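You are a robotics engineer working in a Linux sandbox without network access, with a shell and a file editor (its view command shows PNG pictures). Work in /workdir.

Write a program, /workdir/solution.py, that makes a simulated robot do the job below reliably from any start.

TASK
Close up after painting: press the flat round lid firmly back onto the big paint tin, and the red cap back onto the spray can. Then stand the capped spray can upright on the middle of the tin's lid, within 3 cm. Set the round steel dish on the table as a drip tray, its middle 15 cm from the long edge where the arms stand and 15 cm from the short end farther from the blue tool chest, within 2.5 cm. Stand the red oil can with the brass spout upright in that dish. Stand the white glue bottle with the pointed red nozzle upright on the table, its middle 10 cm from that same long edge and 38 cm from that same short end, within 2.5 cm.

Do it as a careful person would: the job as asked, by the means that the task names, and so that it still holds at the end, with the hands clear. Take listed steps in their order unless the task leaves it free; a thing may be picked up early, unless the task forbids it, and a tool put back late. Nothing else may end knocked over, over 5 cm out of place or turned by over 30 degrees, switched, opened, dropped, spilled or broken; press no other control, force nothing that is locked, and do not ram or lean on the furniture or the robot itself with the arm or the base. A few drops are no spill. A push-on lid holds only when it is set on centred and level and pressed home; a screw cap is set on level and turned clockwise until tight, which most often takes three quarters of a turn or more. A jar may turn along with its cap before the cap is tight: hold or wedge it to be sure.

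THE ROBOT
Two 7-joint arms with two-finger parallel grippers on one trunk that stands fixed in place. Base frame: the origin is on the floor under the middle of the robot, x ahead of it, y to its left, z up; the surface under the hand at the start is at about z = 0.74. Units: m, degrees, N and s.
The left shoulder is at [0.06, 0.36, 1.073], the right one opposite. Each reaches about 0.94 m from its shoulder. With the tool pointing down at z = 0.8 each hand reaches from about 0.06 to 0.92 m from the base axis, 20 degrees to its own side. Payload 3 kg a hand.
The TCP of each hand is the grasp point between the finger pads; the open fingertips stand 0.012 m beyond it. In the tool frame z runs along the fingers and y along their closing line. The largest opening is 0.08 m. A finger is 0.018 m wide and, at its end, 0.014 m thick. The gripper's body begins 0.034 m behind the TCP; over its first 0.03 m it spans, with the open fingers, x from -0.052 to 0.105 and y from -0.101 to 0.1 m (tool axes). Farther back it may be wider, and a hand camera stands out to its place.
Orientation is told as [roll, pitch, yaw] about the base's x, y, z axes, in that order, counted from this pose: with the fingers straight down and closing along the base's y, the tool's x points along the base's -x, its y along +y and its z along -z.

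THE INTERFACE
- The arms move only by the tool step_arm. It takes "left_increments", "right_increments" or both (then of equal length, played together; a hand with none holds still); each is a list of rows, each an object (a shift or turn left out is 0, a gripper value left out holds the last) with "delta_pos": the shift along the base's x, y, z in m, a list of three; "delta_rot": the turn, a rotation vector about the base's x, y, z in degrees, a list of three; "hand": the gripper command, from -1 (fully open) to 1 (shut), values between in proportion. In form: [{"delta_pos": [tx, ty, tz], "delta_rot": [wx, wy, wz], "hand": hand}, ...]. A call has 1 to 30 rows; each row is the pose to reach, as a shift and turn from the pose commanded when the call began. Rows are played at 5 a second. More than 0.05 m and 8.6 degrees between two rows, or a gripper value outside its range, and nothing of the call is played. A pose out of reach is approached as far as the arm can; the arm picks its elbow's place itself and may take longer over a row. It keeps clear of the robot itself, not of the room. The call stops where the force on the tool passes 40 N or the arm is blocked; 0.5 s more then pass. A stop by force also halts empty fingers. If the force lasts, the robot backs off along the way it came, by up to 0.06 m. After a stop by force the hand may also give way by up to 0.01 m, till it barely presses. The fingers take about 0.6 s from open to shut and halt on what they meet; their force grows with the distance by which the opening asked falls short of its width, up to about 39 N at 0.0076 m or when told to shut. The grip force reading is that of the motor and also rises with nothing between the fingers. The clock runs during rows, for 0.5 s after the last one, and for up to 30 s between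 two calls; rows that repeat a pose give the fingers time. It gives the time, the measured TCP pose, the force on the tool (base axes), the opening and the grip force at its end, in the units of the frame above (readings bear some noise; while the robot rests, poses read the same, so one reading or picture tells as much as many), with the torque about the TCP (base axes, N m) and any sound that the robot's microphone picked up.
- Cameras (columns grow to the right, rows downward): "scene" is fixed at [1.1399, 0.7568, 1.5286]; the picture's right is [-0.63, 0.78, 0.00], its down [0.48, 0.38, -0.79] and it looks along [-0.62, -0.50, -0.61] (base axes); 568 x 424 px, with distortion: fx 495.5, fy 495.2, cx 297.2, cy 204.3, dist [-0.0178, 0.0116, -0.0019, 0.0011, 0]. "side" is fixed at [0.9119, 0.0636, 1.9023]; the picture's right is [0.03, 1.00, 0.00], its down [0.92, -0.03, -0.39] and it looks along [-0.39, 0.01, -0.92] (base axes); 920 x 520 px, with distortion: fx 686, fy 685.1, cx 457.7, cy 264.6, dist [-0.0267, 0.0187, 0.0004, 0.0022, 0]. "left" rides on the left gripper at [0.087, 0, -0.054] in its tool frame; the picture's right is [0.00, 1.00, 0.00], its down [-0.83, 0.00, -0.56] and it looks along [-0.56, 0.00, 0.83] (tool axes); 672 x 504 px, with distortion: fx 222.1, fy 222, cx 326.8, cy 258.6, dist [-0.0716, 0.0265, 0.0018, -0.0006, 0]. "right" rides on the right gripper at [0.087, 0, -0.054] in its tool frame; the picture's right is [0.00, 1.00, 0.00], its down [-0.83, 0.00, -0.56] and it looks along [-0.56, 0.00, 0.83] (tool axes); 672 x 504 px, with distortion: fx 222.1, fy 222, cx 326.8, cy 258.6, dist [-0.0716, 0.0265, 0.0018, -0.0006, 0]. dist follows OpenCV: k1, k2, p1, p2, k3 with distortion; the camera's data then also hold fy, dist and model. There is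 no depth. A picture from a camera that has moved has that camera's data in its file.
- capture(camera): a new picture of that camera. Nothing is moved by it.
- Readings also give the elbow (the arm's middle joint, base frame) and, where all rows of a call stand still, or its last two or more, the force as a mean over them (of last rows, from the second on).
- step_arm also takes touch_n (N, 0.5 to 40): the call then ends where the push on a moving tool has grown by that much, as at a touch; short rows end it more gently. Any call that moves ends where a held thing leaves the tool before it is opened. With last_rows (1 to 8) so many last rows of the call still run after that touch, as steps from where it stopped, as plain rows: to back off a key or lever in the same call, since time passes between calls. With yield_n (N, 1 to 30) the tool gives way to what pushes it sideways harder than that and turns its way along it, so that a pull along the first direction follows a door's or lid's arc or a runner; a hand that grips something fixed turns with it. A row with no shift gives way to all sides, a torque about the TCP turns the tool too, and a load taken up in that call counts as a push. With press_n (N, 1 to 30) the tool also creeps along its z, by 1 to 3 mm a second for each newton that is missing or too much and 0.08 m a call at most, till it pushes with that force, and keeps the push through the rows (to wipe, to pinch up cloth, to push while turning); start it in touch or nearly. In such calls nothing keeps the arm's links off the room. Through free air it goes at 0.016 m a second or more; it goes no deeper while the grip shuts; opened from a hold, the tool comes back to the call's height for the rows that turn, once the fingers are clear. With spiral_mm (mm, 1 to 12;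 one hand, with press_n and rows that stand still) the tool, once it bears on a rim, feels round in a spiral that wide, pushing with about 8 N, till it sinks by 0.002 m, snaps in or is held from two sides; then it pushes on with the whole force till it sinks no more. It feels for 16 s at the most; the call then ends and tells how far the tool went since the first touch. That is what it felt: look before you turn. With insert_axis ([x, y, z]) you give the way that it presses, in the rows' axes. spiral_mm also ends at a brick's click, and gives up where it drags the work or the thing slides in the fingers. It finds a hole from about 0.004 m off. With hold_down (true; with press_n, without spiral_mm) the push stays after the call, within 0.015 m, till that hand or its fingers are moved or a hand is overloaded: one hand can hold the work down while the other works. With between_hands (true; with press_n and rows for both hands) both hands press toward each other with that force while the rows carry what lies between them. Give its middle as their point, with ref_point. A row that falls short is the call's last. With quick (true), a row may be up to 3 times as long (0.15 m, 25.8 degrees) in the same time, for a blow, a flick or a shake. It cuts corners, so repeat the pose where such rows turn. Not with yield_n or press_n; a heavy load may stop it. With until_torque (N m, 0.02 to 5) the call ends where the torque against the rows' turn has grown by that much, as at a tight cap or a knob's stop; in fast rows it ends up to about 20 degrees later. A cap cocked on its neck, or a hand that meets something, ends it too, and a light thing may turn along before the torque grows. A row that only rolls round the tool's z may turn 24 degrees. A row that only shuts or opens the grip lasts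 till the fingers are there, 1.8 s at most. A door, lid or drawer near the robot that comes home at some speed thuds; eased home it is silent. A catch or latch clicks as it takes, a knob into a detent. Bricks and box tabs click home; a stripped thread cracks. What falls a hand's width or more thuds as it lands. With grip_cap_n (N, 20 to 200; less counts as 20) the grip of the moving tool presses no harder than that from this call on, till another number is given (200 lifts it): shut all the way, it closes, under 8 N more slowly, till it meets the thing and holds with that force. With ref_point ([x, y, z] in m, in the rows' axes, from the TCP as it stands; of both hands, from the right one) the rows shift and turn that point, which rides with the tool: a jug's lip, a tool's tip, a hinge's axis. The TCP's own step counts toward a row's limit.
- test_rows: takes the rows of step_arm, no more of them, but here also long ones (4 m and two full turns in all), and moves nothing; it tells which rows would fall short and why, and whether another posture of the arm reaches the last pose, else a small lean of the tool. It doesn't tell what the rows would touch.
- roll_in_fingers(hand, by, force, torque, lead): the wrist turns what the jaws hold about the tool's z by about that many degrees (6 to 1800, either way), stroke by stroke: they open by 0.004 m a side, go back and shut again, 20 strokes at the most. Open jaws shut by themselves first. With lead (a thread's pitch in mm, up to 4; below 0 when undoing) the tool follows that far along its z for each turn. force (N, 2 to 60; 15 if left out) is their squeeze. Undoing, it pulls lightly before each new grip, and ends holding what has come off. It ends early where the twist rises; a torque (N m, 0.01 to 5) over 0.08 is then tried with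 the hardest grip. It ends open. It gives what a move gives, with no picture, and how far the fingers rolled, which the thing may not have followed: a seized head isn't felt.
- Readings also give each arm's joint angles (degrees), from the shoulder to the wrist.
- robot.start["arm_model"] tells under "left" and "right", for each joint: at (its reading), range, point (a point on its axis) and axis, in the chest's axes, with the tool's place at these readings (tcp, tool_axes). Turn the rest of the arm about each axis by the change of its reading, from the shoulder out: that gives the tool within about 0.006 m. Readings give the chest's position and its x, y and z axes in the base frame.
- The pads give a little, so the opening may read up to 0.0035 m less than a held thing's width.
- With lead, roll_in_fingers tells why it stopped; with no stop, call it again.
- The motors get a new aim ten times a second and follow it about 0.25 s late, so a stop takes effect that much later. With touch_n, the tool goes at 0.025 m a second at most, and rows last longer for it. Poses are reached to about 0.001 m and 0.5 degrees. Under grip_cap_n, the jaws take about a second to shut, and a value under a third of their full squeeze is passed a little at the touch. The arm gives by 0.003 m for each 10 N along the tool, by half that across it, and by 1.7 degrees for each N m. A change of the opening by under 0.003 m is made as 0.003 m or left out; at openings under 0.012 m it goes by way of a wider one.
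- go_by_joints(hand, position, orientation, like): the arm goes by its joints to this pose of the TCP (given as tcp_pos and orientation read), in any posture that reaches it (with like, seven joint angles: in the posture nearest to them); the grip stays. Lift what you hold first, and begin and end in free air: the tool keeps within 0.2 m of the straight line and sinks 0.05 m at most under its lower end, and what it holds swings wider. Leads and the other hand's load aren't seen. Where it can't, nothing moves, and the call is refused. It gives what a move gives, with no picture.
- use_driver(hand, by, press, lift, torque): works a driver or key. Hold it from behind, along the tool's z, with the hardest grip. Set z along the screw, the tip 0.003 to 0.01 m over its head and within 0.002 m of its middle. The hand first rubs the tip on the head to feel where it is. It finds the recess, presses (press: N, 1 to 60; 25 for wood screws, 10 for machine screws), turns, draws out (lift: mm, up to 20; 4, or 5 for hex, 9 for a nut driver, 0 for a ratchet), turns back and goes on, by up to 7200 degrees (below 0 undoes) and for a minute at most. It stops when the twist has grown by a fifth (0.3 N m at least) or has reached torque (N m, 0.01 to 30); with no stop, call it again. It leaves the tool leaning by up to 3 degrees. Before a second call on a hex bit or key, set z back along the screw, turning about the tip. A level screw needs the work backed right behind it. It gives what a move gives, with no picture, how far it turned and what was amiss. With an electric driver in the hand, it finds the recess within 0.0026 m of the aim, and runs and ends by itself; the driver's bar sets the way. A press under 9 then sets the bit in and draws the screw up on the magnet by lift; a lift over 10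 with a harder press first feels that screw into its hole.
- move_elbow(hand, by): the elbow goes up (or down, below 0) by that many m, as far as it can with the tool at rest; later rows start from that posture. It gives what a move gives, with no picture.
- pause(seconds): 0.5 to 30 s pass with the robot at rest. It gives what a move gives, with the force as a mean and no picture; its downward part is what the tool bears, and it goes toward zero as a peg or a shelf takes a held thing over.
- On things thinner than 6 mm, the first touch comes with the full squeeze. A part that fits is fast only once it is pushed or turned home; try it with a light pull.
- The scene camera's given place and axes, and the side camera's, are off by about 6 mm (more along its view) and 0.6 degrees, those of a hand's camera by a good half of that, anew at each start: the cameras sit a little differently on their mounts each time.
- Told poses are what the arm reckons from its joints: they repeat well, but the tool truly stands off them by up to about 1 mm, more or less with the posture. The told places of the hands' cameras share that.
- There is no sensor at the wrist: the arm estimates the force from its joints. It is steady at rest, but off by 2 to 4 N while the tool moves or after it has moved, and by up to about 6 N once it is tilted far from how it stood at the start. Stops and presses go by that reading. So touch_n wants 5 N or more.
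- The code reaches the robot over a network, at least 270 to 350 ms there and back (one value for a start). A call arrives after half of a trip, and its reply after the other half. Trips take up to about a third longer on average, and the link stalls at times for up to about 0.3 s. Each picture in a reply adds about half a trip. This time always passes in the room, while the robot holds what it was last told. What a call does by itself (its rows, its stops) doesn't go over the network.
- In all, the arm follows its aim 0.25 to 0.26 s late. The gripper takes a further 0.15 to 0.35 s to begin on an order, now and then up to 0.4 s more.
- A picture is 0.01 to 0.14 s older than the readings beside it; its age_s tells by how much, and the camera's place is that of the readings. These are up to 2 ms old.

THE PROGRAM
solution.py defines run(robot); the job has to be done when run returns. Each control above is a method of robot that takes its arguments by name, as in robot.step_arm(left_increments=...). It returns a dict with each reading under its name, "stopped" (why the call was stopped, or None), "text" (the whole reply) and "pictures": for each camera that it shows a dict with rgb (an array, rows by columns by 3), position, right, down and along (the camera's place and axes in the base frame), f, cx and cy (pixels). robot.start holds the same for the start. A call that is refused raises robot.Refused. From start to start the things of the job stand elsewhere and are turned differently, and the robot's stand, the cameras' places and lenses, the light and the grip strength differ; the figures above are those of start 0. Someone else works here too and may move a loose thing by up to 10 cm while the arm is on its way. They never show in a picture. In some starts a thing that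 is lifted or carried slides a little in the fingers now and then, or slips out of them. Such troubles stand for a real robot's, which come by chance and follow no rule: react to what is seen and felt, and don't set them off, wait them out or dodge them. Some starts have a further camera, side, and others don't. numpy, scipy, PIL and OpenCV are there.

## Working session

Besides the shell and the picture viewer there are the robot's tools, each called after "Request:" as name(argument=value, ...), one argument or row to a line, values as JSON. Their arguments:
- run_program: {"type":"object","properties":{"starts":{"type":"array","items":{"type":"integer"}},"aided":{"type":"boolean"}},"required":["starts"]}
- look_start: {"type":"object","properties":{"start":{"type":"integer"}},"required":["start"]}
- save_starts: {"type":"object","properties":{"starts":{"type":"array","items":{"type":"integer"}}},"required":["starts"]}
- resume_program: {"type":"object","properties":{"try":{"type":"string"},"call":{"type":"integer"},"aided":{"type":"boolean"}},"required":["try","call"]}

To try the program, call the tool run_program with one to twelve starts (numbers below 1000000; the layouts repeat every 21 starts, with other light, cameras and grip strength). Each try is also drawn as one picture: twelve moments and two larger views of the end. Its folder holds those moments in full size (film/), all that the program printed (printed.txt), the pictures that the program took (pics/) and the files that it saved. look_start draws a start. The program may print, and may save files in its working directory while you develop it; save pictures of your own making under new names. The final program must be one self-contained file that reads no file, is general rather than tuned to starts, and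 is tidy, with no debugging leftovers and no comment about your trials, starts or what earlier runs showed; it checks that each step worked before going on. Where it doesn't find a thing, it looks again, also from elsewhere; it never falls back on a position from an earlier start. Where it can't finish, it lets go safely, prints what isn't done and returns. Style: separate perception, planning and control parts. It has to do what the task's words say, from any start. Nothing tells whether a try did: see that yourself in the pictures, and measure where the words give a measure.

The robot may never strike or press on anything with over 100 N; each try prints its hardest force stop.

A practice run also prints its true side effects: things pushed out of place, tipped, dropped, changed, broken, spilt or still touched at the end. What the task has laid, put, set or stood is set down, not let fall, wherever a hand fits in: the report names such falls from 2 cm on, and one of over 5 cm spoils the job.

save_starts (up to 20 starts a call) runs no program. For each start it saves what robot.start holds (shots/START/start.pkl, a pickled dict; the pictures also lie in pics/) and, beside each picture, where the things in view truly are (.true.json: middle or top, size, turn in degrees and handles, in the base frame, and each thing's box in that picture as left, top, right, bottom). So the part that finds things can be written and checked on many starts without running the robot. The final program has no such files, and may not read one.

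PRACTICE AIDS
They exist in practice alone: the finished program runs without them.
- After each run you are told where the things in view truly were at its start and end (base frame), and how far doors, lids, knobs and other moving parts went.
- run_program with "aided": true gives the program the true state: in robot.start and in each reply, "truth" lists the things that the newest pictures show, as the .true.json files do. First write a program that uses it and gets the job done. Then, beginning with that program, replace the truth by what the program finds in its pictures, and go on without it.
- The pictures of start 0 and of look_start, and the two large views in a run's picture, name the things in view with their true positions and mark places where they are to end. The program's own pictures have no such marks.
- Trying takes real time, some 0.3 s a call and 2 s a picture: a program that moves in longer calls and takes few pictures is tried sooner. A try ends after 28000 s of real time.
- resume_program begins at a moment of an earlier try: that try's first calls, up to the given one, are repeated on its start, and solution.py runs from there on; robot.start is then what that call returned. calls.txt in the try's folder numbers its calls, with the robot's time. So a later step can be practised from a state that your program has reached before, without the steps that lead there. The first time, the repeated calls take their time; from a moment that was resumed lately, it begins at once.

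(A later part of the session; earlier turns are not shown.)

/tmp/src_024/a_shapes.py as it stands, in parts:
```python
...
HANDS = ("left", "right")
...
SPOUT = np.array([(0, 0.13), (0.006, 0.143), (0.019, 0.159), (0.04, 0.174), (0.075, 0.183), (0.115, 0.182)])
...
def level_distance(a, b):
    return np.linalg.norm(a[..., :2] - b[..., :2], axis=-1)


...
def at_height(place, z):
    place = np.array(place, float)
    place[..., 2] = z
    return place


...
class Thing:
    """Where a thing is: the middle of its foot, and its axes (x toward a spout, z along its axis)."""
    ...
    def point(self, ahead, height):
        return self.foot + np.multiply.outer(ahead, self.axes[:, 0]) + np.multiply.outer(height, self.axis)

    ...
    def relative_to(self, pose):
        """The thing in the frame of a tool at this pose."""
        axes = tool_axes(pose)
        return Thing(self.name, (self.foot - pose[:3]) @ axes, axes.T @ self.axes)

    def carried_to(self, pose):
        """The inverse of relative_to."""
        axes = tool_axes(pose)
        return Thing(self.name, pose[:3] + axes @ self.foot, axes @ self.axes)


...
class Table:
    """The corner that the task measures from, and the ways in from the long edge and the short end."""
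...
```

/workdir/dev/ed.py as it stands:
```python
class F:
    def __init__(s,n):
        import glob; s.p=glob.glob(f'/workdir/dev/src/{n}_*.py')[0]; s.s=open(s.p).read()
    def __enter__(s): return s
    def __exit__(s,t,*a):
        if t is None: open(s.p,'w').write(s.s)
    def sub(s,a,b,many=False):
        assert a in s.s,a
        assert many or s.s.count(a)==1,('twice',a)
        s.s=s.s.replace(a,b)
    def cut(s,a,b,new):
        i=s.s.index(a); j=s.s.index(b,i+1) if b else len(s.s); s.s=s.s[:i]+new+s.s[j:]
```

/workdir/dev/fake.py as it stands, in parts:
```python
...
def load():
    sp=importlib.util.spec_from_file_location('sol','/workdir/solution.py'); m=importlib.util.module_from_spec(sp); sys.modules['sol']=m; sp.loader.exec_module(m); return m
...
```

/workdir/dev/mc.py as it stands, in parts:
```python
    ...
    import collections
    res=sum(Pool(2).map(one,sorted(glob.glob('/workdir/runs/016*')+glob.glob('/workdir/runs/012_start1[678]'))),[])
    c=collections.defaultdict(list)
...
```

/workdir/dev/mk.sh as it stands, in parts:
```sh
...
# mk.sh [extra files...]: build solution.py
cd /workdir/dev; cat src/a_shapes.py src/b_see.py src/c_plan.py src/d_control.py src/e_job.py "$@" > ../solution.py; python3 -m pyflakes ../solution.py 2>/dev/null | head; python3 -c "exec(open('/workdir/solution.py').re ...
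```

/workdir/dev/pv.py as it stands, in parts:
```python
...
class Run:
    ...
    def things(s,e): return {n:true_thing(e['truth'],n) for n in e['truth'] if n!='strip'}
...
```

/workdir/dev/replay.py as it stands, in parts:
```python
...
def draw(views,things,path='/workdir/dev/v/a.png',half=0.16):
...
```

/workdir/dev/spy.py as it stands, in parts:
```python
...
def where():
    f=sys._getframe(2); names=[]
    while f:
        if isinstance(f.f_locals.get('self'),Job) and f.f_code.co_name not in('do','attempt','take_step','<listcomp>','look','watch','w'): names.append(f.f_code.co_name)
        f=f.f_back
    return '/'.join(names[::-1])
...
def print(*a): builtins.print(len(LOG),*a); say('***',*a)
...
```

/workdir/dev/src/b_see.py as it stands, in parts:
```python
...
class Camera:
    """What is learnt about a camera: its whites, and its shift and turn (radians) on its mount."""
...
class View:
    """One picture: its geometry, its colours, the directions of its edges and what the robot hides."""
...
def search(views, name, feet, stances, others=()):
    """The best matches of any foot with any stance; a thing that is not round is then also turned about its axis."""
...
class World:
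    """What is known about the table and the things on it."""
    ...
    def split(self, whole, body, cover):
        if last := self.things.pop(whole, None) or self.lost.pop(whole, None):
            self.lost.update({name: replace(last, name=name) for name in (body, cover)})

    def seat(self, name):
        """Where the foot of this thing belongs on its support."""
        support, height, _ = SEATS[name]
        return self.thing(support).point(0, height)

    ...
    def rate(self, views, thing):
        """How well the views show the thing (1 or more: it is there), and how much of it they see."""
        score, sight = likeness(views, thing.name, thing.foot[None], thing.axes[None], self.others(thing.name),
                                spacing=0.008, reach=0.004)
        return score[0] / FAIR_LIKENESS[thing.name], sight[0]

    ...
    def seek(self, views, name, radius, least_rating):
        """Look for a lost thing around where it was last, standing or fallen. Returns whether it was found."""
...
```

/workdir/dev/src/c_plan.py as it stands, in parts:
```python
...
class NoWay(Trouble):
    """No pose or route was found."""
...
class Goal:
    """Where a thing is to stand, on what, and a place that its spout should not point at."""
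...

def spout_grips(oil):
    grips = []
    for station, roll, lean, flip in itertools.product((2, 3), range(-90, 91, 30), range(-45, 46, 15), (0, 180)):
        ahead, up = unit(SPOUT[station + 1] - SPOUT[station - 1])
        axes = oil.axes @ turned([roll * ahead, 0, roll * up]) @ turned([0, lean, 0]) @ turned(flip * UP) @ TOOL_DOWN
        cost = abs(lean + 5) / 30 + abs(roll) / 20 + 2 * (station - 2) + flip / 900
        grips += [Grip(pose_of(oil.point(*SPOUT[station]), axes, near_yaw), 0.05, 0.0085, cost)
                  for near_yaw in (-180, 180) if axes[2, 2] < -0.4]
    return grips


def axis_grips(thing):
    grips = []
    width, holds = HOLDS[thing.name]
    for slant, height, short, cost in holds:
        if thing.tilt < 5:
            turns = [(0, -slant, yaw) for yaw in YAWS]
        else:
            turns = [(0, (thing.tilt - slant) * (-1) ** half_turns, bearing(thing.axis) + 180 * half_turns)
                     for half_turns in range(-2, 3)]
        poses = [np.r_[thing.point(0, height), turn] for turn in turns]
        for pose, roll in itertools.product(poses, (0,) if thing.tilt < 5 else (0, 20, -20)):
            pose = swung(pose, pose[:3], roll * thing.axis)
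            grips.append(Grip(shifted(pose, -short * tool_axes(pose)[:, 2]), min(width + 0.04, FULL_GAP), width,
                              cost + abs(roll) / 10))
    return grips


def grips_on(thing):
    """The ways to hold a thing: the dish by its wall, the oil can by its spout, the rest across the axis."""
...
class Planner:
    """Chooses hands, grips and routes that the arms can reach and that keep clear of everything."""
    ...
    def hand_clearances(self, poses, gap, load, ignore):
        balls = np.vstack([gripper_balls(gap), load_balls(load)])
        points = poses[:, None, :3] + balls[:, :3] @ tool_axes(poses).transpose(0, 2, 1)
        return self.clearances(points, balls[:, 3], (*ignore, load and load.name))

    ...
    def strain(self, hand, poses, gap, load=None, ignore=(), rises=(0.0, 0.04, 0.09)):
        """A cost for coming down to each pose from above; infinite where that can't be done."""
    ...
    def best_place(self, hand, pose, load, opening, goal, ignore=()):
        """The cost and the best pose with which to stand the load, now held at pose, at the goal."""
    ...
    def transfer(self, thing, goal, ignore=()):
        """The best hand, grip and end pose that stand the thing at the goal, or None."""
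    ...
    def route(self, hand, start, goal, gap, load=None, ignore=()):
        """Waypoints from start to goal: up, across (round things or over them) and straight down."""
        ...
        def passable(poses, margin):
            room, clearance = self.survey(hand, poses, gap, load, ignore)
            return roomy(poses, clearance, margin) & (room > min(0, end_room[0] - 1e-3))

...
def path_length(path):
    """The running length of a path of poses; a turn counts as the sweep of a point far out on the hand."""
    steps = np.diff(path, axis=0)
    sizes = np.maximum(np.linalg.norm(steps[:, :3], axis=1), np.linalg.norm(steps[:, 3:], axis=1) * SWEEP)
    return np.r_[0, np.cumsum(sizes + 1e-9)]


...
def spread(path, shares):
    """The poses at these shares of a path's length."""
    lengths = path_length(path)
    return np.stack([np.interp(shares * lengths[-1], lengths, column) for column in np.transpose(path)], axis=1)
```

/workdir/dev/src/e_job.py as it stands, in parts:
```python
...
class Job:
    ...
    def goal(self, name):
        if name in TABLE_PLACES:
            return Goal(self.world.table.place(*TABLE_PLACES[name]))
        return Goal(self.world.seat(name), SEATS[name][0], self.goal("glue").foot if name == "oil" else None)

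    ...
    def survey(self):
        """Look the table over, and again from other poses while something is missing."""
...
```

View /workdir/runs/029_start74/film.png

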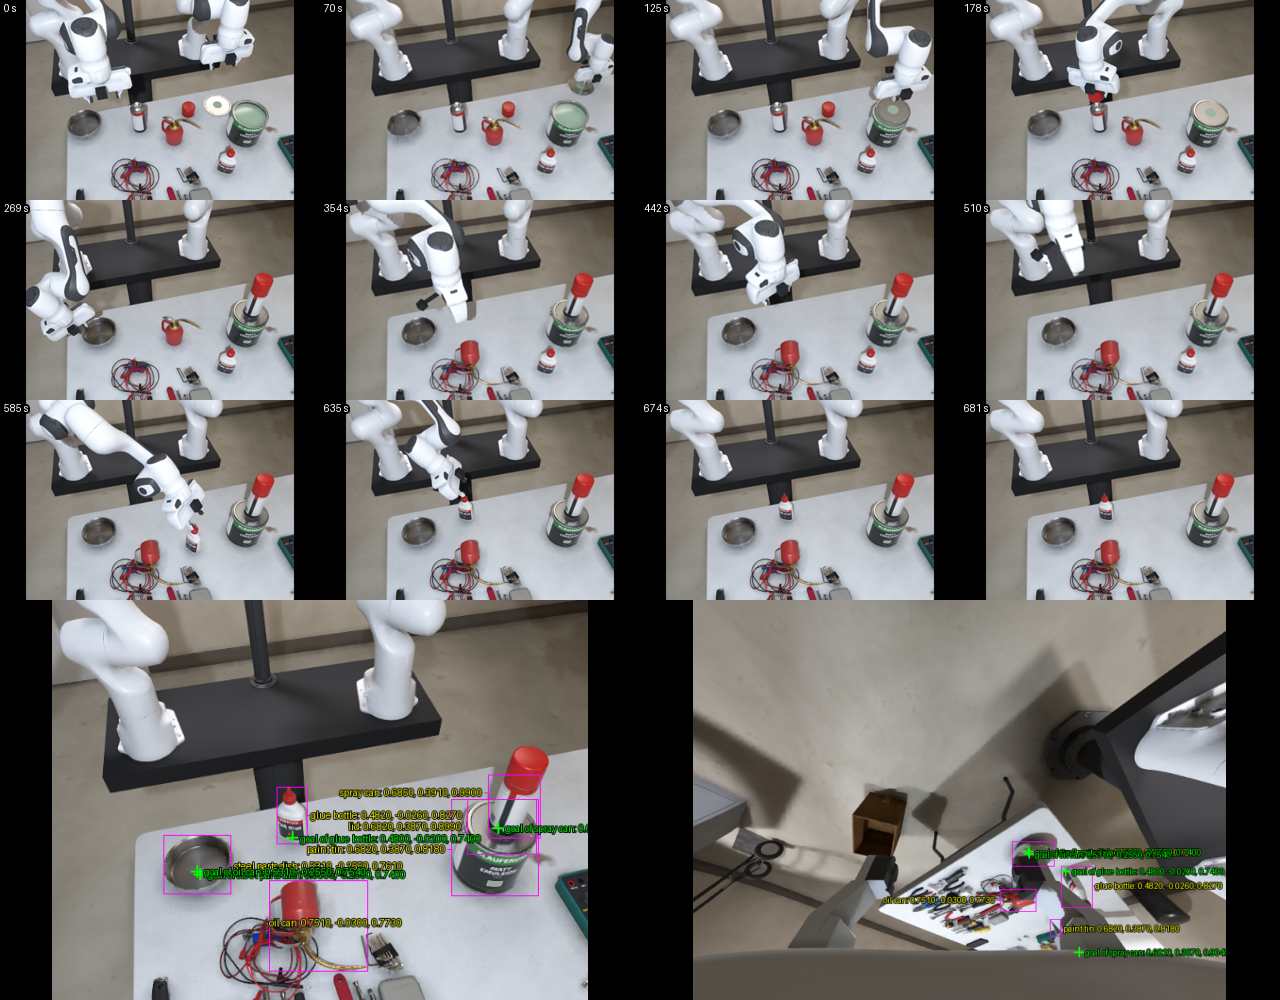

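```bash
cd /workdir/runs/029_start74; cp /workdir/solution.py /workdir/dev/solution_029.py; ls; ls film; ls pics | wc -l; sed -n 140,200p calls.txt | cut -c1-260
```

```text
calls.txt
film
film.png
pics
printed.txt
solution.py
00_0s.png
01_70s.png
02_125s.png
03_178s.png
04_269s.png
05_354s.png
06_442s.png
07_510s.png
08_585s.png
09_635s.png
10_674s.png
11_681s.png
312
140 269.3 s capture
141 269.8 s capture
142 274.9 s step_arm
143 275.1 s capture
144 275.6 s capture
145 276.1 s capture
146 279.0 s step_arm
147 279.3 s capture
148 279.8 s capture
149 280.3 s capture
150 284.0 s step_arm
151 285.6 s step_arm
152 289.0 s step_arm
153 290.4 s step_arm
154 292.2 s step_arm
155 294.9 s pause
156 295.2 s capture
157 295.7 s capture
158 296.2 s capture
159 315.9 s step_arm
160 316.2 s capture
161 320.2 s step_arm
162 322.2 s go_by_joints
163 324.7 s step_arm
164 325.0 s capture
165 329.0 s step_arm
166 329.3 s capture
167 334.4 s step_arm
168 334.7 s capture
169 335.2 s capture
170 342.3 s step_arm
171 343.4 s go_by_joints
172 345.9 s step_arm
173 346.2 s capture
174 350.1 s step_arm
175 350.4 s capture
176 354.2 s step_arm
177 354.5 s capture
178 359.7 s step_arm
179 360.0 s capture
180 360.4 s capture
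181 367.2 s step_arm
182 369.7 s go_by_joints
183 372.2 s step_arm
184 372.5 s capture
185 376.4 s step_arm
186 379.2 s go_by_joints
187 381.8 s step_arm
188 382.1 s capture
189 385.9 s step_arm
190 386.2 s capture
191 391.3 s step_arm
192 391.6 s capture
193 392.1 s capture
194 399.3 s step_arm
195 402.9 s go_by_joints
196 405.4 s step_arm
197 405.7 s capture
198 409.6 s step_arm
199 409.9 s capture
200 413.8 s step_arm
```

```bash
cd /workdir/runs/029_start74; ls pics | grep png | sed -n 60,100p | tr '\n' ' '; cat /workdir/dev/replay.py; cat /workdir/dev/slides.py; cat /workdir/dev/drop.py; cat /workdir/dev/lg.py
```

```text
148_scene.png 149_side.png 153_right.png 154_scene.png 155_side.png 160_right.png 161_scene.png 162_side.png 164_right.png 165_scene.png 166_side.png 168_right.png 169_scene.png 170_side.png 178_right.png 179_scene.png 180_side.png 183_right.png 187_right.png 189_right.png 192_scene.png 193_side.png 197_right.png 199_right.png 202_right.png 204_scene.png 205_side.png 209_right.png 214_right.png 216_right.png 218_scene.png 219_side.png 223_right.png 225_right.png 228_right.png 230_scene.png 231_side.png 235_right.png 240_right.png 244_right.png 246_scene.png import glob,pickle,numpy as np,ds,cv2,time
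exec(''.join(open(f).read() for f in sorted(glob.glob('/workdir/dev/src/*.py'))))
np.set_printoptions(precision=3,suppress=True,linewidth=200)
def moment(run,n):
    """views of the captures ending at call n, world as it was before"""
    D=pickle.load(open(f'/workdir/runs/{run}/log.pkl','rb')); L=D['log']; P={e['n']:e for e in ds.run(run)}
    K={h:Kinematics(D['start'],h) for h in HANDS}; views=[]; k=n; seen=set()
    while k in P and P[k]['cam'] not in seen:
        e=P[k]; seen.add(e['cam']); rd=e['readings']
        robot=np.vstack([K[h].body_balls(np.radians(rd[h+'_joint angles']),rd[h+'_finger_gap']) for h in HANDS])
        w,o=D['cams'][e['cam']]; v=View(ds.pic(e),Camera(list(w),o),e['cam'] in HANDS,robot); v.rgb=ds.pic(e)['rgb']; v.name=e['cam']; views.insert(0,v); k-=1
    W=World(); W.table=Table(*D['table']); W.clutter=D['clutter'].astype(np.float32); e=L[n-1]
    W.things={a:Thing(a,*b) for a,b in e['belief'].items()}
    return views,W,e,D
def draw(views,things,path='/workdir/dev/v/a.png',half=0.16):
    ims=[]
    for v in views:
        im=v.rgb.copy(); c,d=v.project(things[0].point(0,0.08)[None]); r=int(min(250,half*v.focal[0]/d[0])); s=440/(2*r)
        M=np.array([[s,0,220-s*c[0,0]],[0,s,220-s*c[0,1]]]); im=cv2.warpAffine(im,M,(440,440))
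        for t,col in zip(things,((0,255,255),(0,255,0),(255,255,0))):
            p,_,_,seen=(x[0] for x in outline(t.name,((v.eye-t.foot)@t.axes)[None],0.004))
            for q in v.project(t.foot+p[seen]@t.axes.T)[0]: cv2.circle(im,tuple((M@np.r_[q,1]).astype(int).tolist()),1,col,-1)
        ims.append(im)
    cv2.imwrite(path,np.hstack(ims)[...,::-1])
import sys,re,glob,pickle,numpy as np
src=''.join(open(f).read() for f in sorted(glob.glob('/workdir/dev/src/*.py'))); exec(src)
n=0
for run in sys.argv[1:]:
 for d in sorted(glob.glob(f'/workdir/runs/{run}')):
  try: P=pickle.load(open(d+'/log.pkl','rb'))
  except Exception: continue
  L=P['log'] if isinstance(P,dict) else P; ref={}; n+=1
  for e in L:
    r=e['rep']
    if 'left_tcp_pos' not in r: continue
    for h in HANDS:
        gap=r[h+'_finger_gap']; p=np.array(r[h+'_tcp_pos']); R=Rotation.from_euler('xyz',r[h+'_orientation'],degrees=True).as_matrix()
        if r[h+'_gripper_force']<20 or gap<0.001: ref.pop(h,None); continue
        T={k:v for k,v in e['truth'].items() if k!='strip' and k!='tin' and 'centre' in v}
        if not T: continue
        if h not in ref:
            k=min(T,key=lambda k:np.linalg.norm(T[k]['centre']-p)); ref[h]=[k,(T[k]['centre']-p)@R,r['clock'],gap]
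        k,rel,t0,g0=ref[h]
        if k not in e.get('fresh',[k]): continue
        dd=R@((T[k]['centre']-p)@R-rel)
        if np.linalg.norm(dd)>0.006 and 'left the' not in (r['stopped'] or ''):
            print(d.split('/')[-1],e['n'],k,np.round(1000*dd),'t%.0f'%(r['clock']-t0),g0,gap,T[k]['tilt']); ref[h][1]=(T[k]['centre']-p)@R
print(n)


# ---------------- harness: knock things over on purpose
_pick=Job.pick; DROP={}
def pick(self,name,goal):
    arm=_pick(self,name,goal)
    if not DROP:
        rng=np.random.default_rng(int(self.link.robot.start['pictures']['scene']['rgb'].sum())); DROP['rng']=rng
        DROP['names']=list(DROP_NAMES(rng))
    if name in DROP['names']:
        DROP['names'].remove(name); rng=DROP['rng']
        arm.shift((0.09 if name=='cap' else 0.05)*UP)
        for _ in range(200):
            way=rng.uniform(0,360); ang={'cap':65,'oil':55}.get(name,32)
            pose=swung(arm.aim,arm.aim[:3],ang*heading(way)); t=arm.load.carried_to(pose)
            room,clear=self.planner.survey(arm.hand,np.array([pose,(pose+arm.aim)/2]),0.08,arm.load)
            lie=np.array([t.foot+k*unit(t.axis*(1-UP)) for k in np.linspace(0,0.06 if name=='cap' else 0.2,5)])
            if room.min()>5 and clear.min()>0.01 and np.minimum(*self.world.table.measure(lie)).min()>0.04: break
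        arm.move(pose); print('DROP',name,round(way))
        arm.set_gap(0.08); raise Slipped('dropped on purpose')
    return arm
Job.pick=pick
def DROP_NAMES(rng): return [('capped can',),('cap','glue'),('capped can','glue'),('oil',)][rng.integers(4)]
import pickle,sys,glob,numpy as np
def load_log(run):
    d=glob.glob(f'/workdir/runs/{run}')[0]
    return pickle.load(open(d+'/log.pkl','rb'))
if __name__=='__main__':
    L=load_log(sys.argv[1])['log']; a,b=int(sys.argv[2]),int(sys.argv[3]); h=sys.argv[4] if len(sys.argv)>4 else 'left'; nm=sys.argv[5] if len(sys.argv)>5 else 'lid'
    for e in L:
        if a<=e['n']<=b:
            r=e['rep']; kw=' '.join(f"{k[:5]}={len(v) if 'incr' in k else v}" for k,v in e['kw'].items() if k not in('insert_axis','position','orientation','like'))
            t=e['truth'].get(nm,{})
            if e['name']=='capture': continue
            print(e['n'],kw,r.get(h+'_tcp_pos'),r.get(h+'_ft_force'),r.get(h+'_finger_gap'),(r['stopped'] or '')[:30],*[l for l in r['text'].splitlines() if l.startswith('heard')],*([t.get('centre'),t.get('tilt'),'*' if nm in e['fresh'] else ''] if t else []))
```

```bash
cd /workdir/runs/029_start74/pics; python3 - <<'E'
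import cv2,numpy as np
a=[cv2.imread(f) for f in ('170_side.png','180_side.png')]
a=[cv2.resize(x[170:470,250:650],None,fx=1.6,fy=1.6) for x in a]
b=[cv2.resize(cv2.imread(f),(640,480)) for f in ('168_right.png','178_right.png')]
cv2.imwrite('/workdir/dev/v/a.png',np.vstack([np.hstack(a),np.hstack(b)]))
E
cat 168_right.json; echo; cat 178_right.json
```

```text
{"position": [0.5791, 0.0288, 0.992], "right": [-0.6668, 0.7452, -0.0026], "down": [0.6144, 0.5516, 0.5642], "along": [0.4219, 0.3746, -0.8257], "f": 222.1, "cx": 326.8, "cy": 258.6, "fy": 222.0, "dist": [-0.0716, 0.0265, 0.0018, -0.0006, 0], "model": "radial", "age_s": 0.024}
{"position": [0.522, -0.1316, 1.0812], "right": [-0.5661, 0.8243, -0.0028], "down": [0.6758, 0.466, 0.5711], "along": [0.4721, 0.3214, -0.8209], "f": 222.1, "cx": 326.8, "cy": 258.6, "fy": 222.0, "dist": [-0.0716, 0.0265, 0.0018, -0.0006, 0], "model": "radial", "age_s": 0.023}
```

View /workdir/dev/v/a.png

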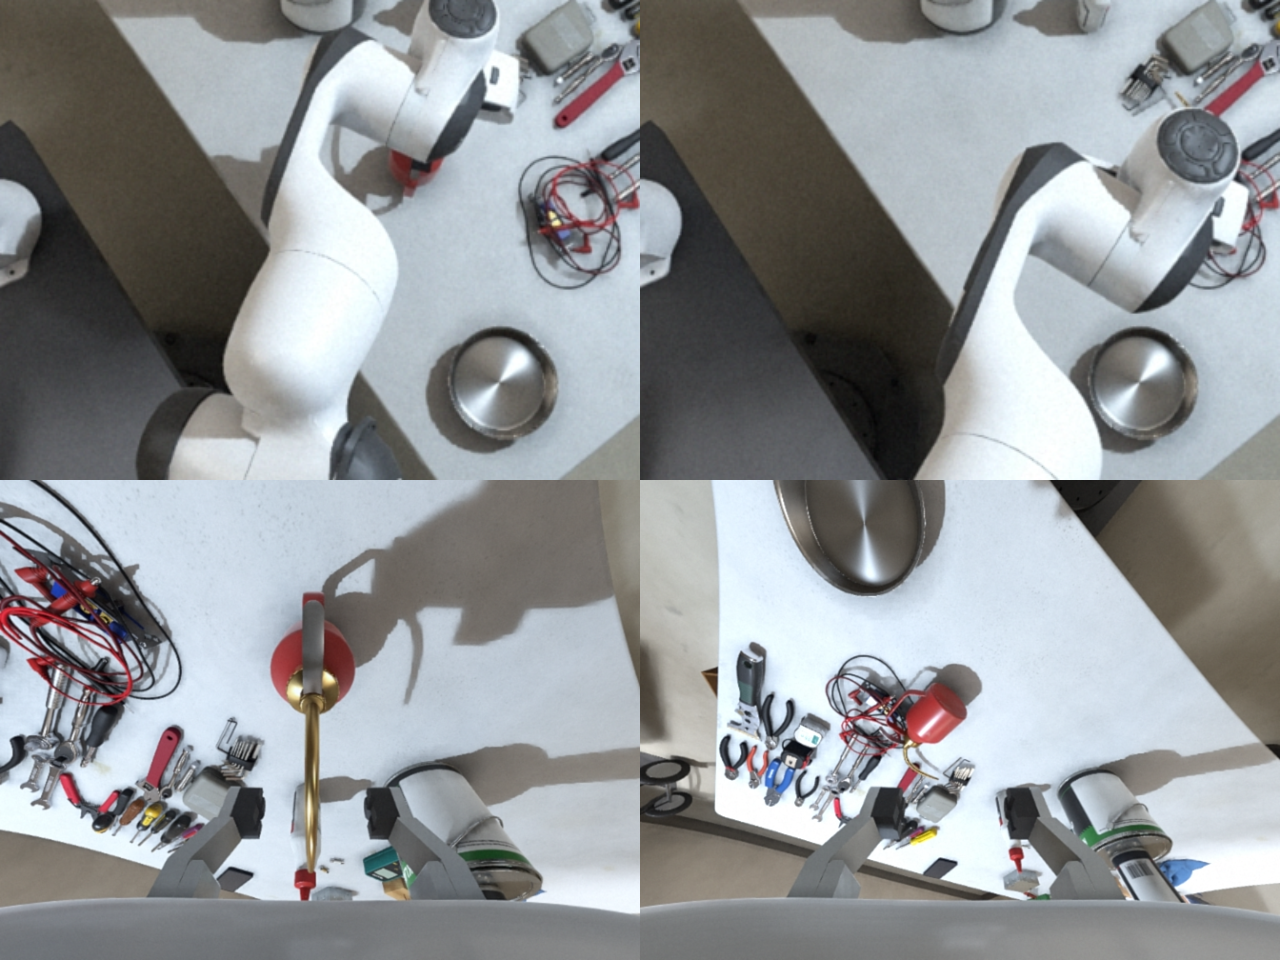

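```bash
cd /workdir/dev; cat > slipstat.py <<'E'
import sys,glob,pickle,numpy as np
from scipy.spatial.transform import Rotation
for d in sorted(sum((glob.glob(f'/workdir/runs/{r}') for r in sys.argv[1:]),[])):
    try: P=pickle.load(open(d+'/log.pkl','rb'))
    except Exception: continue
    L=P['log'] if isinstance(P,dict) else P
    for i,e in enumerate(L):
        if 'held thing left' in (e['rep'].get('stopped') or '') and e.get('load'):
            h=next(iter(e['load'])); n,foot,axes=e['load'][h]; r=e['rep']
            R=Rotation.from_euler('xyz',r[h+'_orientation'],degrees=True).as_matrix()@np.diag([-1,1,-1]); f=np.array(r[h+'_tcp_pos'])+R@foot
            aft=None
            for k in range(i+4,min(len(L),i+40)):
                if n in L[k].get('belief',{}): aft=L[k]['belief'][n]; break
            print(d.split('/')[-1],e['n'],n,'height %.3f'%(f[2]-0.74),*(['tilt %.0f'%np.degrees(np.arccos(np.clip(aft[1][2,2],-1,1))),'off %.3f'%np.linalg.norm((aft[0]-f)[:2])] if aft else []))
E
python3 slipstat.py '0*'
```

```text
012_start19 164 dish height 0.029 tilt 0 off 0.035
012_start19 198 oil height 0.080 tilt 0 off 0.028
012_start19 231 glue height 0.040 tilt 0 off 0.072
016_start40 81 cap height 0.086 tilt 0 off 0.000
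016_start42 102 capped can height 0.125 tilt 0 off 0.011
016_start42 204 glue height 0.040 tilt 0 off 0.071
016_start46 80 cap height 0.089 tilt 0 off 0.001
016_start50 99 capped can height 0.127 tilt 0 off 0.009
016_start50 153 oil height 0.080 tilt 0 off 0.028
023_start0 201 can height 0.041 tilt 0 off 0.068
023_start0 234 glue height 0.036 tilt 89 off 0.008
023_start3 178 glue height 0.041 tilt 0 off 0.033
024_start1 87 capped can height 0.175 tilt 0 off 0.025
024_start8 89 capped can height 0.105 tilt 0 off 0.003
025_start19 76 cap height 0.091 tilt 0 off 0.001
026_start38 118 dish height 0.000 tilt 0 off 0.001
027_start53 87 cap height 0.089 tilt 0 off 0.003
027_start55 153 oil height 0.080 tilt 90 off 0.095
027_start55 235 glue height 0.040 tilt 0 off 0.042
027_start57 183 glue height 0.040 tilt 0 off 0.036
027_start57 200 glue height 0.040 tilt 0 off 0.050
```

```bash
cd /workdir/dev; cat > r74.py <<'E'
from replay import *
import json
D=pickle.load(open('/workdir/runs/027_start53/log.pkl','rb'))
def view(n):
    p=json.load(open(f'/workdir/runs/029_start74/pics/{n}.json')); p['rgb']=cv2.imread(f'/workdir/runs/029_start74/pics/{n}.png')[...,::-1].copy()
    v=View(p,Camera(),n.split('_')[1] in HANDS,np.array([[0,0,0,0.01]])); v.rgb=p['rgb']; return v
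views=[view(n) for n in ('183_right','187_right','189_right','192_scene','193_side')]
W=World(); W.table=Table(*D['table']); W.clutter=D['clutter'].astype(np.float32); print(W.table)
W.things={t.name:t for t in [Thing('closed tin',np.array([.682,.387,.74])),Thing('capped can',np.array([.685,.391,.9])),Thing('dish',np.array([.531,-.255,.74])),Thing('glue',np.array([.829,.237,.74]))]}
W.lost={'oil':Thing('oil',np.array([.6,-.06,.74]))}
print(W.seek(views,'oil',0.25,0.5)); t=W.things['oil']; print(t,W.rate(views,t)); print(t.point(*SPOUT.T))
draw(views[:3],[t])
P=Planner(D['start'],W); goal=Goal(W.seat('oil'),'dish')
if __name__=='__main__':
    print(P.transfer(t,goal))
    g=grips_on(t); picks=np.array([x.pose for x in g]); print(len(g))
    for h in HANDS:
        c=P.strain(h,picks,0.05,ignore=('oil','clutter')); room,cl=P.survey(h,picks,0.05,None,('oil','clutter'))
        for x,a,r,k in zip(g,c,room,cl.min(1)):
            print(h,x.pose,'%.2f %.0f %.3f'%(a,r,k),P.best_place(h,x.pose,t.relative_to(x.pose),0.05,goal)[0] if np.isfinite(a) else '')
E
python3 r74.py | cut -c1-200 | head -120
```

```text
Table(corner=array([ 0.383, -0.407,  0.74 ]), inward=array([1., 0., 0.]), along=array([-0.,  1.,  0.]))
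True
Thing(name='oil', foot=array([ 0.653, -0.044,  0.776]), axes=array([[ 0.103, -0.012,  0.995],
       [ 0.987,  0.122, -0.101],
       [-0.121,  0.992,  0.024]])) (np.float64(1.3163376709676518), np.float64(4.999999999999998))
[[ 0.782 -0.057  0.779]
 [ 0.796 -0.052  0.778]
 [ 0.813 -0.041  0.777]
 [ 0.83  -0.022  0.775]
 [ 0.843  0.012  0.771]
 [ 0.846  0.052  0.766]]
None
96
left [   0.813   -0.041    0.777   -5.679    1.552 -318.086] inf -1 0.022 
left [ 0.813 -0.041  0.777 -5.679  1.552 41.914] inf -1 0.022 
left [   0.813   -0.041    0.777    5.679   -1.552 -138.086] inf -1 0.022 
left [  0.813  -0.041   0.777   5.679  -1.552 221.914] inf -1 0.022 
left [   0.813   -0.041    0.777   -5.758   16.502 -318.835] inf -1 0.022 
left [ 0.813 -0.041  0.777 -5.758 16.502 41.165] inf -1 0.022 
left [   0.813   -0.041    0.777    5.758  -16.502 -138.835] inf -1 0.022 
left [  0.813  -0.041   0.777   5.758 -16.502 221.165] inf -1 0.022 
left [   0.813   -0.041    0.777   -5.975   31.45  -319.614] inf -1 0.023 
left [ 0.813 -0.041  0.777 -5.975 31.45  40.386] inf -1 0.023 
left [   0.813   -0.041    0.777    5.975  -31.45  -139.614] inf -1 0.016 
left [  0.813  -0.041   0.777   5.975 -31.45  220.386] inf -1 0.016 
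left [   0.813   -0.041    0.777    6.352  -46.39  -140.453] inf -1 -0.014 
left [  0.813  -0.041   0.777   6.352 -46.39  219.547] inf -1 -0.014 
left [   0.813   -0.041    0.777   24.242    1.824 -319.893] inf -1 0.012 
left [ 0.813 -0.041  0.777 24.242  1.824 40.107] inf -1 0.012 
left [   0.813   -0.041    0.777  -24.242   -1.824 -139.893] inf -1 0.012 
left [  0.813  -0.041   0.777 -24.242  -1.824 220.107] inf -1 0.012 
left [   0.813   -0.041    0.777   24.577   15.907 -316.647] inf -1 0.012 
left [ 0.813 -0.041  0.777 24.577 15.907 43.353] inf -1 0.012 
left [   0.813   -0.041    0.777  -24.577  -15.907 -136.647] inf -1 0.012 
left [  0.813  -0.041   0.777 -24.577 -15.907 223.353] inf -1 0.012 
left [   0.813   -0.041    0.777   25.473   29.934 -313.277] inf -1 0.013 
left [ 0.813 -0.041  0.777 25.473 29.934 46.723] inf -1 0.013 
left [   0.813   -0.041    0.777  -25.473  -29.934 -133.277] inf -1 0.013 
left [  0.813  -0.041   0.777 -25.473 -29.934 226.723] inf -1 0.013 
left [   0.813   -0.041    0.777   27.015   43.842 -309.657] inf -1 0.010 
left [ 0.813 -0.041  0.777 27.015 43.842 50.343] inf -1 0.010 
left [   0.813   -0.041    0.777  -27.015  -43.842 -129.657] inf -1 -0.013 
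left [  0.813  -0.041   0.777 -27.015 -43.842 230.343] inf -1 -0.013 
left [   0.813   -0.041    0.777   54.136    3.072 -321.921] inf -1 -0.022 
left [ 0.813 -0.041  0.777 54.136  3.072 38.079] inf -1 -0.022 
left [   0.813   -0.041    0.777  -54.136   -3.072 -141.921] inf -1 -0.022 
left [  0.813  -0.041   0.777 -54.136  -3.072 218.079] inf -1 -0.022 
left [   0.813   -0.041    0.777   54.861   13.256 -314.191] inf -1 -0.025 
left [ 0.813 -0.041  0.777 54.861 13.256 45.809] inf -1 -0.025 
left [   0.813   -0.041    0.777  -54.861  -13.256 -134.191] inf -1 -0.025 
left [  0.813  -0.041   0.777 -54.861 -13.256 225.809] inf -1 -0.025 
left [   0.813   -0.041    0.777   56.53    23.179 -306.202] inf -1 -0.029 
left [ 0.813 -0.041  0.777 56.53  23.179 53.798] inf -1 -0.029 
left [   0.813   -0.041    0.777  -56.53   -23.179 -126.202] inf -1 -0.029 
left [  0.813  -0.041   0.777 -56.53  -23.179 233.798] inf -1 -0.029 
left [   0.83    -0.022    0.775    4.04    15.947 -118.295] inf -1 0.021 
left [  0.83   -0.022   0.775   4.04   15.947 241.705] inf -1 0.021 
left [   0.83    -0.022    0.775   -3.988   -0.971 -298.821] inf -1 0.021 
left [ 0.83  -0.022  0.775 -3.988 -0.971 61.179] inf -1 0.021 
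left [   0.83    -0.022    0.775    3.988    0.971 -118.821] inf -1 0.021 
left [  0.83   -0.022   0.775   3.988   0.971 241.179] inf -1 0.021 
left [   0.83    -0.022    0.775   -4.028   14.004 -299.346] inf -1 0.021 
left [ 0.83  -0.022  0.775 -4.028 14.004 60.654] inf -1 0.021 
left [   0.83    -0.022    0.775    4.028  -14.004 -119.346] inf -1 0.021 
left [  0.83   -0.022   0.775   4.028 -14.004 240.654] inf -1 0.021 
left [   0.83    -0.022    0.775   -4.163   28.979 -299.887] inf -1 0.021 
left [ 0.83  -0.022  0.775 -4.163 28.979 60.113] inf -1 0.021 
left [   0.83    -0.022    0.775    4.163  -28.979 -119.887] inf -1 0.019 
left [  0.83   -0.022   0.775   4.163 -28.979 240.113] inf -1 0.019 
left [   0.83    -0.022    0.775    4.408  -43.95  -120.468] inf -1 -0.011 
left [  0.83   -0.022   0.775   4.408 -43.95  239.532] inf -1 -0.011 
left [   0.83    -0.022    0.775    4.79   -58.916 -121.113] inf -1 -0.040 
left [  0.83   -0.022   0.775   4.79  -58.916 238.887] inf -1 -0.040 
left [   0.83    -0.022    0.775  -26.142   14.273 -125.629] inf -1 0.009 
left [  0.83   -0.022   0.775 -26.142  14.273 234.371] inf -1 0.009 
left [   0.83    -0.022    0.775   25.848   -0.315 -302.167] inf -1 0.009 
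left [ 0.83  -0.022  0.775 25.848 -0.315 57.833] inf -1 0.009 
left [   0.83    -0.022    0.775  -25.848    0.315 -122.167] inf -1 0.009 
left [  0.83   -0.022   0.775 -25.848   0.315 237.833] inf -1 0.009 
left [   0.83    -0.022    0.775   26.116   13.645 -298.707] inf -1 0.009 
left [ 0.83  -0.022  0.775 26.116 13.645 61.293] inf -1 0.009 
left [   0.83    -0.022    0.775  -26.116  -13.645 -118.707] inf -1 0.009 
left [  0.83   -0.022   0.775 -26.116 -13.645 241.293] inf -1 0.009 
left [   0.83    -0.022    0.775   26.97    27.551 -295.135] inf -1 0.010 
left [ 0.83  -0.022  0.775 26.97  27.551 64.865] inf -1 0.010 
left [   0.83    -0.022    0.775  -26.97   -27.551 -115.135] inf -1 0.010 
left [  0.83   -0.022   0.775 -26.97  -27.551 244.865] inf -1 0.010 
left [   0.83    -0.022    0.775   28.488   41.334 -291.32 ] inf -1 0.007 
left [ 0.83  -0.022  0.775 28.488 41.334 68.68 ] inf -1 0.007 
left [   0.83    -0.022    0.775  -28.488  -41.334 -111.32 ] inf -1 -0.011 
left [  0.83   -0.022   0.775 -28.488 -41.334 248.68 ] inf -1 -0.011 
left [   0.83    -0.022    0.775  -30.819  -54.905 -107.097] inf -1 -0.037 
left [  0.83   -0.022   0.775 -30.819 -54.905 252.903] inf -1 -0.037 
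left [   0.83    -0.022    0.775   55.822   -7.621 -313.864] inf -1 -0.027 
left [ 0.83  -0.022  0.775 55.822 -7.621 46.136] inf -1 -0.027 
left [   0.83    -0.022    0.775  -55.822    7.621 -133.864] inf -1 -0.027 
left [  0.83   -0.022   0.775 -55.822   7.621 226.136] inf -1 -0.027 
left [   0.83    -0.022    0.775   55.582    2.339 -305.948] inf -1 -0.026 
left [ 0.83  -0.022  0.775 55.582  2.339 54.052] inf -1 -0.026 
left [   0.83    -0.022    0.775  -55.582   -2.339 -125.948] inf -1 -0.026 
left [  0.83   -0.022   0.775 -55.582  -2.339 234.052] inf -1 -0.026 
left [   0.83    -0.022    0.775   56.249   12.251 -297.985] inf -1 -0.029 
left [ 0.83  -0.022  0.775 56.249 12.251 62.015] inf -1 -0.029 
left [   0.83    -0.022    0.775  -56.249  -12.251 -117.985] inf -1 -0.029 
left [  0.83   -0.022   0.775 -56.249 -12.251 242.015] inf -1 -0.029 
left [   0.83    -0.022    0.775   57.856   21.91  -289.774] inf -1 -0.033 
left [ 0.83  -0.022  0.775 57.856 21.91  70.226] inf -1 -0.033 
left [   0.83    -0.022    0.775  -57.856  -21.91  -109.774] inf -1 -0.033 
left [  0.83   -0.022   0.775 -57.856 -21.91  250.226] inf -1 -0.033 
right [   0.813   -0.041    0.777   -5.679    1.552 -318.086] inf -1 0.022 
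right [ 0.813 -0.041  0.777 -5.679  1.552 41.914] inf -1 0.022 
right [   0.813   -0.041    0.777    5.679   -1.552 -138.086] inf -1 0.022 
right [  0.813  -0.041   0.777   5.679  -1.552 221.914] inf -1 0.022 
right [   0.813   -0.041    0.777   -5.758   16.502 -318.835] inf -1 0.022 
right [ 0.813 -0.041  0.777 -5.758 16.502 41.165] inf -1 0.022 
right [   0.813   -0.041    0.777    5.758  -16.502 -138.835] inf -1 0.022 
right [  0.813  -0.041   0.777   5.758 -16.502 221.165] inf -1 0.022 
right [   0.813   -0.041    0.777   -5.975   31.45  -319.614] inf -1 0.023 
right [ 0.813 -0.041  0.777 -5.975 31.45  40.386] inf -1 0.023 
right [   0.813   -0.041    0.777    5.975  -31.45  -139.614] inf -1 0.016 
```

View /workdir/dev/v/a.png

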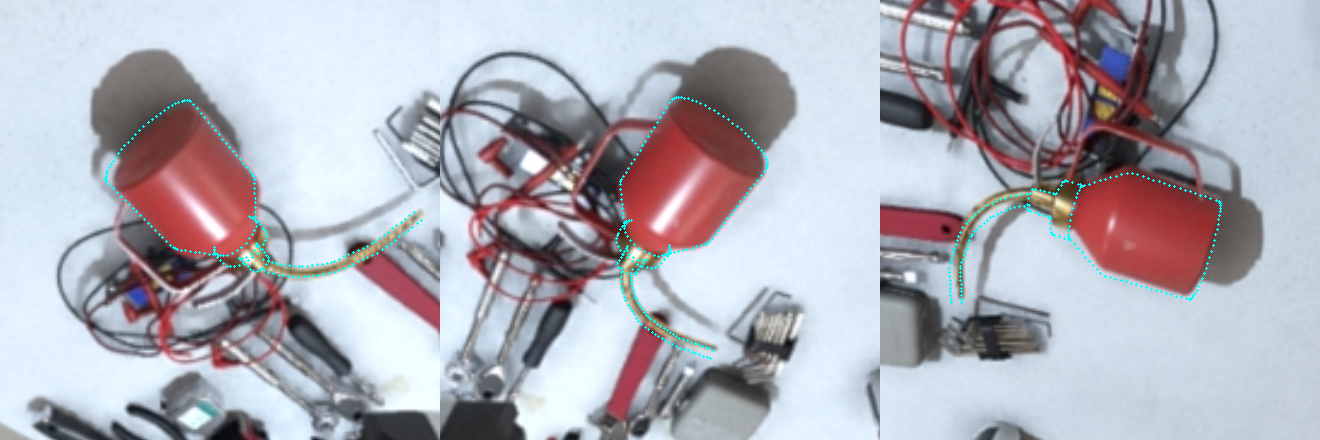

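```bash
cd /workdir/dev; python3 r74.py | grep ^right | awk '{print $(NF-2),$(NF-1)}' | sort | uniq -c; python3 - <<'E'
import glob,re,numpy as np
for f in sorted(glob.glob('/workdir/runs/0*/say.txt')):
    if any(k in f for k in('/017','/018','/019','/020','/021','/022','/023','/024')): continue
    for l in open(f):
        m=re.search(r' d \[(.*)\]',l)
        if m:
            d=np.array(m.group(1).split(),float)
            if np.linalg.norm(d[:2])>25 and 'drag_lid lid' not in l: print(f.split('/')[-2],l.strip()[:170])
E
```

```text
     94 inf -1
      1 inf -18
      1 inf -22
025_start19 [128 292.6] bring/pick dish True [-0.08, 1.62, 1.62, 1.39] [ 0.6516 -0.2467  0.74  ] tilt 0 d [27.9 83.7  0. ]
027_start53 [147 278.1] bring/pick dish True [0.18, 1.53, 1.09, 0.92] [ 0.5259 -0.303   0.74  ] tilt 0 d [57.7 16.7  0. ]
```

```bash
cd /workdir/dev; cat > t1.py <<'E'
from r74 import *
import replay
src=open('src/c_plan.py').read(); a=src.index('def spout_grips'); b=src.index('def axis_grips')
for rg in ('range(-45, 46, 15)','range(-90, 46, 15)','range(-45, 91, 15)'):
    exec(src[a:b].replace('range(-45, 46, 15)',rg),replay.__dict__)
    t0=time.time(); tr=P.transfer(t,goal); print(rg,tr,time.time()-t0)
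E
python3 t1.py; cat j6.py | head -80
```

```text
Table(corner=array([ 0.383, -0.407,  0.74 ]), inward=array([1., 0., 0.]), along=array([-0.,  1.,  0.]))
True
Thing(name='oil', foot=array([ 0.653, -0.044,  0.776]), axes=array([[ 0.103, -0.012,  0.995],
       [ 0.987,  0.122, -0.101],
       [-0.121,  0.992,  0.024]])) (np.float64(1.3163376709676518), np.float64(4.999999999999998))
[[ 0.782 -0.057  0.779]
 [ 0.796 -0.052  0.778]
 [ 0.813 -0.041  0.777]
 [ 0.83  -0.022  0.775]
 [ 0.843  0.012  0.771]
 [ 0.846  0.052  0.766]]
range(-45, 46, 15) None 0.08757352828979492
range(-90, 46, 15) Transfer(hand='right', grip=Grip(pose=array([  0.813,  -0.041,   0.777,   5.73 ,  13.398, 222.661]), opening=0.05, width=0.0085, cost=6.533333333333333), place=array([  0.55 ,  -0.254,   0.913,  76.832,  66.758, 154.539])) 0.17473125457763672
range(-45, 91, 15) None 0.08966326713562012
import sys,glob,pickle,numpy as np,os
exec(''.join(open(f'/workdir/dev/src/{f}').read() for f in sorted(os.listdir('/workdir/dev/src')) if f.endswith('.py')))
np.set_printoptions(precision=0,suppress=True,linewidth=200)
for d in sorted(glob.glob('/workdir/runs/'+sys.argv[1])):
    if not os.path.exists(d+'/log.pkl'): continue
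    L=pickle.load(open(d+'/log.pkl','rb')); K={h:Kinematics(L['start'],h) for h in HANDS}
    seen={}
    for e in L['log']:
        r=e['rep']
        if e['name']!='step_arm': continue
        for h in HANDS:
            if h+'_increments' not in e['kw']: continue
            j=np.array(r[h+'_joint angles'])
            if j[5]<float(sys.argv[2]):
                turn=Rotation.from_euler('xyz',r[h+'_orientation'],degrees=True).as_matrix()
                p=pose_of(np.array(r[h+'_tcp_pos']),turn@TOOL_DOWN,e['aim'][h][5])
                key=(h,e['tag'].split('/')[0],e['load'].get(h,[''])[0])
                if key not in seen or j[5]<seen[key][1][5]: seen[key]=(e['n'],j,K[h].posture(p))
    for k,v in seen.items():
        if k[2] or k[1] not in('leave',): print(d.split('/')[-1],k,v[0],v[1],v[2])
```

```bash
cd /workdir/dev; python3 - <<'E'
from ed import F
with F('c') as f:
    f.sub('range(-45, 46, 15)','range(-90, 46, 15)')
    f.sub('''MIN_ELBOW_BEND = 40.0
''','''CARRY_CLEARANCE = 0.028
MIN_ELBOW_BEND = 40.0
''')
    f.sub('''                    count = 2 + int(path_length(path)[-1] / 0.012)
                    if passable(np.vstack([path, spread(path, np.linspace(0, 1, count))]), margin).all():
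                        return path[1:]
        raise NoWay(f"the {hand} hand has no clear route to {np.round(goal[:3], 2)}")
''','''                    if passable(filled_in(path), margin).all():
                        low = self.lowered(path, gap, load, ignore) if load and abs(span[2]) < 0.1 else path
                        return (low if low is path or passable(filled_in(low), margin).all() else path)[1:]
        raise NoWay(f"the {hand} hand has no clear route to {np.round(goal[:3], 2)}")

    def lowered(self, path, gap, load, ignore):
        """The route with its crossing as low as is clear, so that a load that slips has not far to fall."""
        crossing = spread(path[1:-1], np.linspace(0, 1, 40))
        heights = np.linspace(crossing[:, 2], path[:, 2].min(), 20)
        clear = [self.hand_clearances(at_height(crossing, z), gap, load, ignore).min(1) > CARRY_CLEARANCE
                 for z in heights]
        floor = np.where(np.logical_and.accumulate(clear), heights, heights[0]).min(0)
        floor[[0, -1]] = np.maximum(floor[[0, -1]], path[[0, -1], 2])
        stations = path_length(crossing)
        ramps = floor - 1.5 * np.abs(stations - stations[:, None])
        return np.vstack([path[0], at_height(crossing, ramps.max(1)), path[-1]])
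''')
    f.sub('''for column in np.transpose(path)], axis=1)
''','''for column in np.transpose(path)], axis=1)


def filled_in(path):
    """The path's waypoints, and poses close together all along it."""
    return np.vstack([path, spread(path, np.linspace(0, 1, 2 + int(path_length(path)[-1] / 0.012)))])
''')
E
tail -c 300 src/c_plan.py | cat -A | tail -6
cat > t2.py <<'E'
from replay import *
import sys
ims=[]
for d in sorted(glob.glob('/workdir/runs/027*')+glob.glob('/workdir/runs/016*')):
    D=pickle.load(open(d+'/log.pkl','rb')); L=D['log']; im=np.full((170,420,3),255,np.uint8); done=set()
    for i,e in enumerate(L):
        if e['load'] and 'travel' in e['tag'] and e['name']=='step_arm':
            h=next(iter(e['load'])); n,f,a=e['load'][h]
            if n in done or h+'_increments' not in e['kw']: continue
            done.add(n); load=Thing(n,f,a)
            nxt=next(x for x in L[i:] if x['name']=='capture')
            if not nxt['load']: continue
            W=World(); W.table=Table(*D['table']); W.clutter=D['clutter'].astype(np.float32); W.things={a:Thing(a,*b) for a,b in e['belief'].items()}
            P=Planner(D['start'],W); t0=time.time(); r=P.route(h,e['aim'][h],nxt['aim'][h],e['rep'][h+'_finger_gap'],load); dt=time.time()-t0
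            r=np.vstack([e['aim'][h],r]); feet=np.array([load.carried_to(p).foot for p in r]); s=np.r_[0,np.cumsum(level_distance(feet[1:],feet[:-1]))]
            if n in('oil','glue','dish'):
                cv2.polylines(im,[np.c_[10+600*s,160-1000*(feet[:,2]-.74)].astype(np.int32)],False,{'oil':(0,0,255),'glue':(0,160,0),'dish':(200,0,0)}[n],1)
                if len(r)<20 or dt>1.5: print(d[-7:],n,len(r),round(dt,1))
    cv2.line(im,(0,160),(420,160),(0,0,0)); cv2.line(im,(0,80),(420,80),(220,220,220)); cv2.putText(im,d[-2:],(380,20),0,0.5,(0,0,0)); ims.append(im)
cv2.imwrite('v/a.png',np.vstack([np.hstack(ims[i:i+4]) for i in range(0,24,4)]))
E
python3 t2.py
```

```text
$
def filled_in(path):$
    """The path's waypoints, and poses close together all along it."""$
    return np.vstack([path, spread(path, np.linspace(0, 1, 2 + int(path_length(path)[-1] / 0.012)))])$
$
$
```

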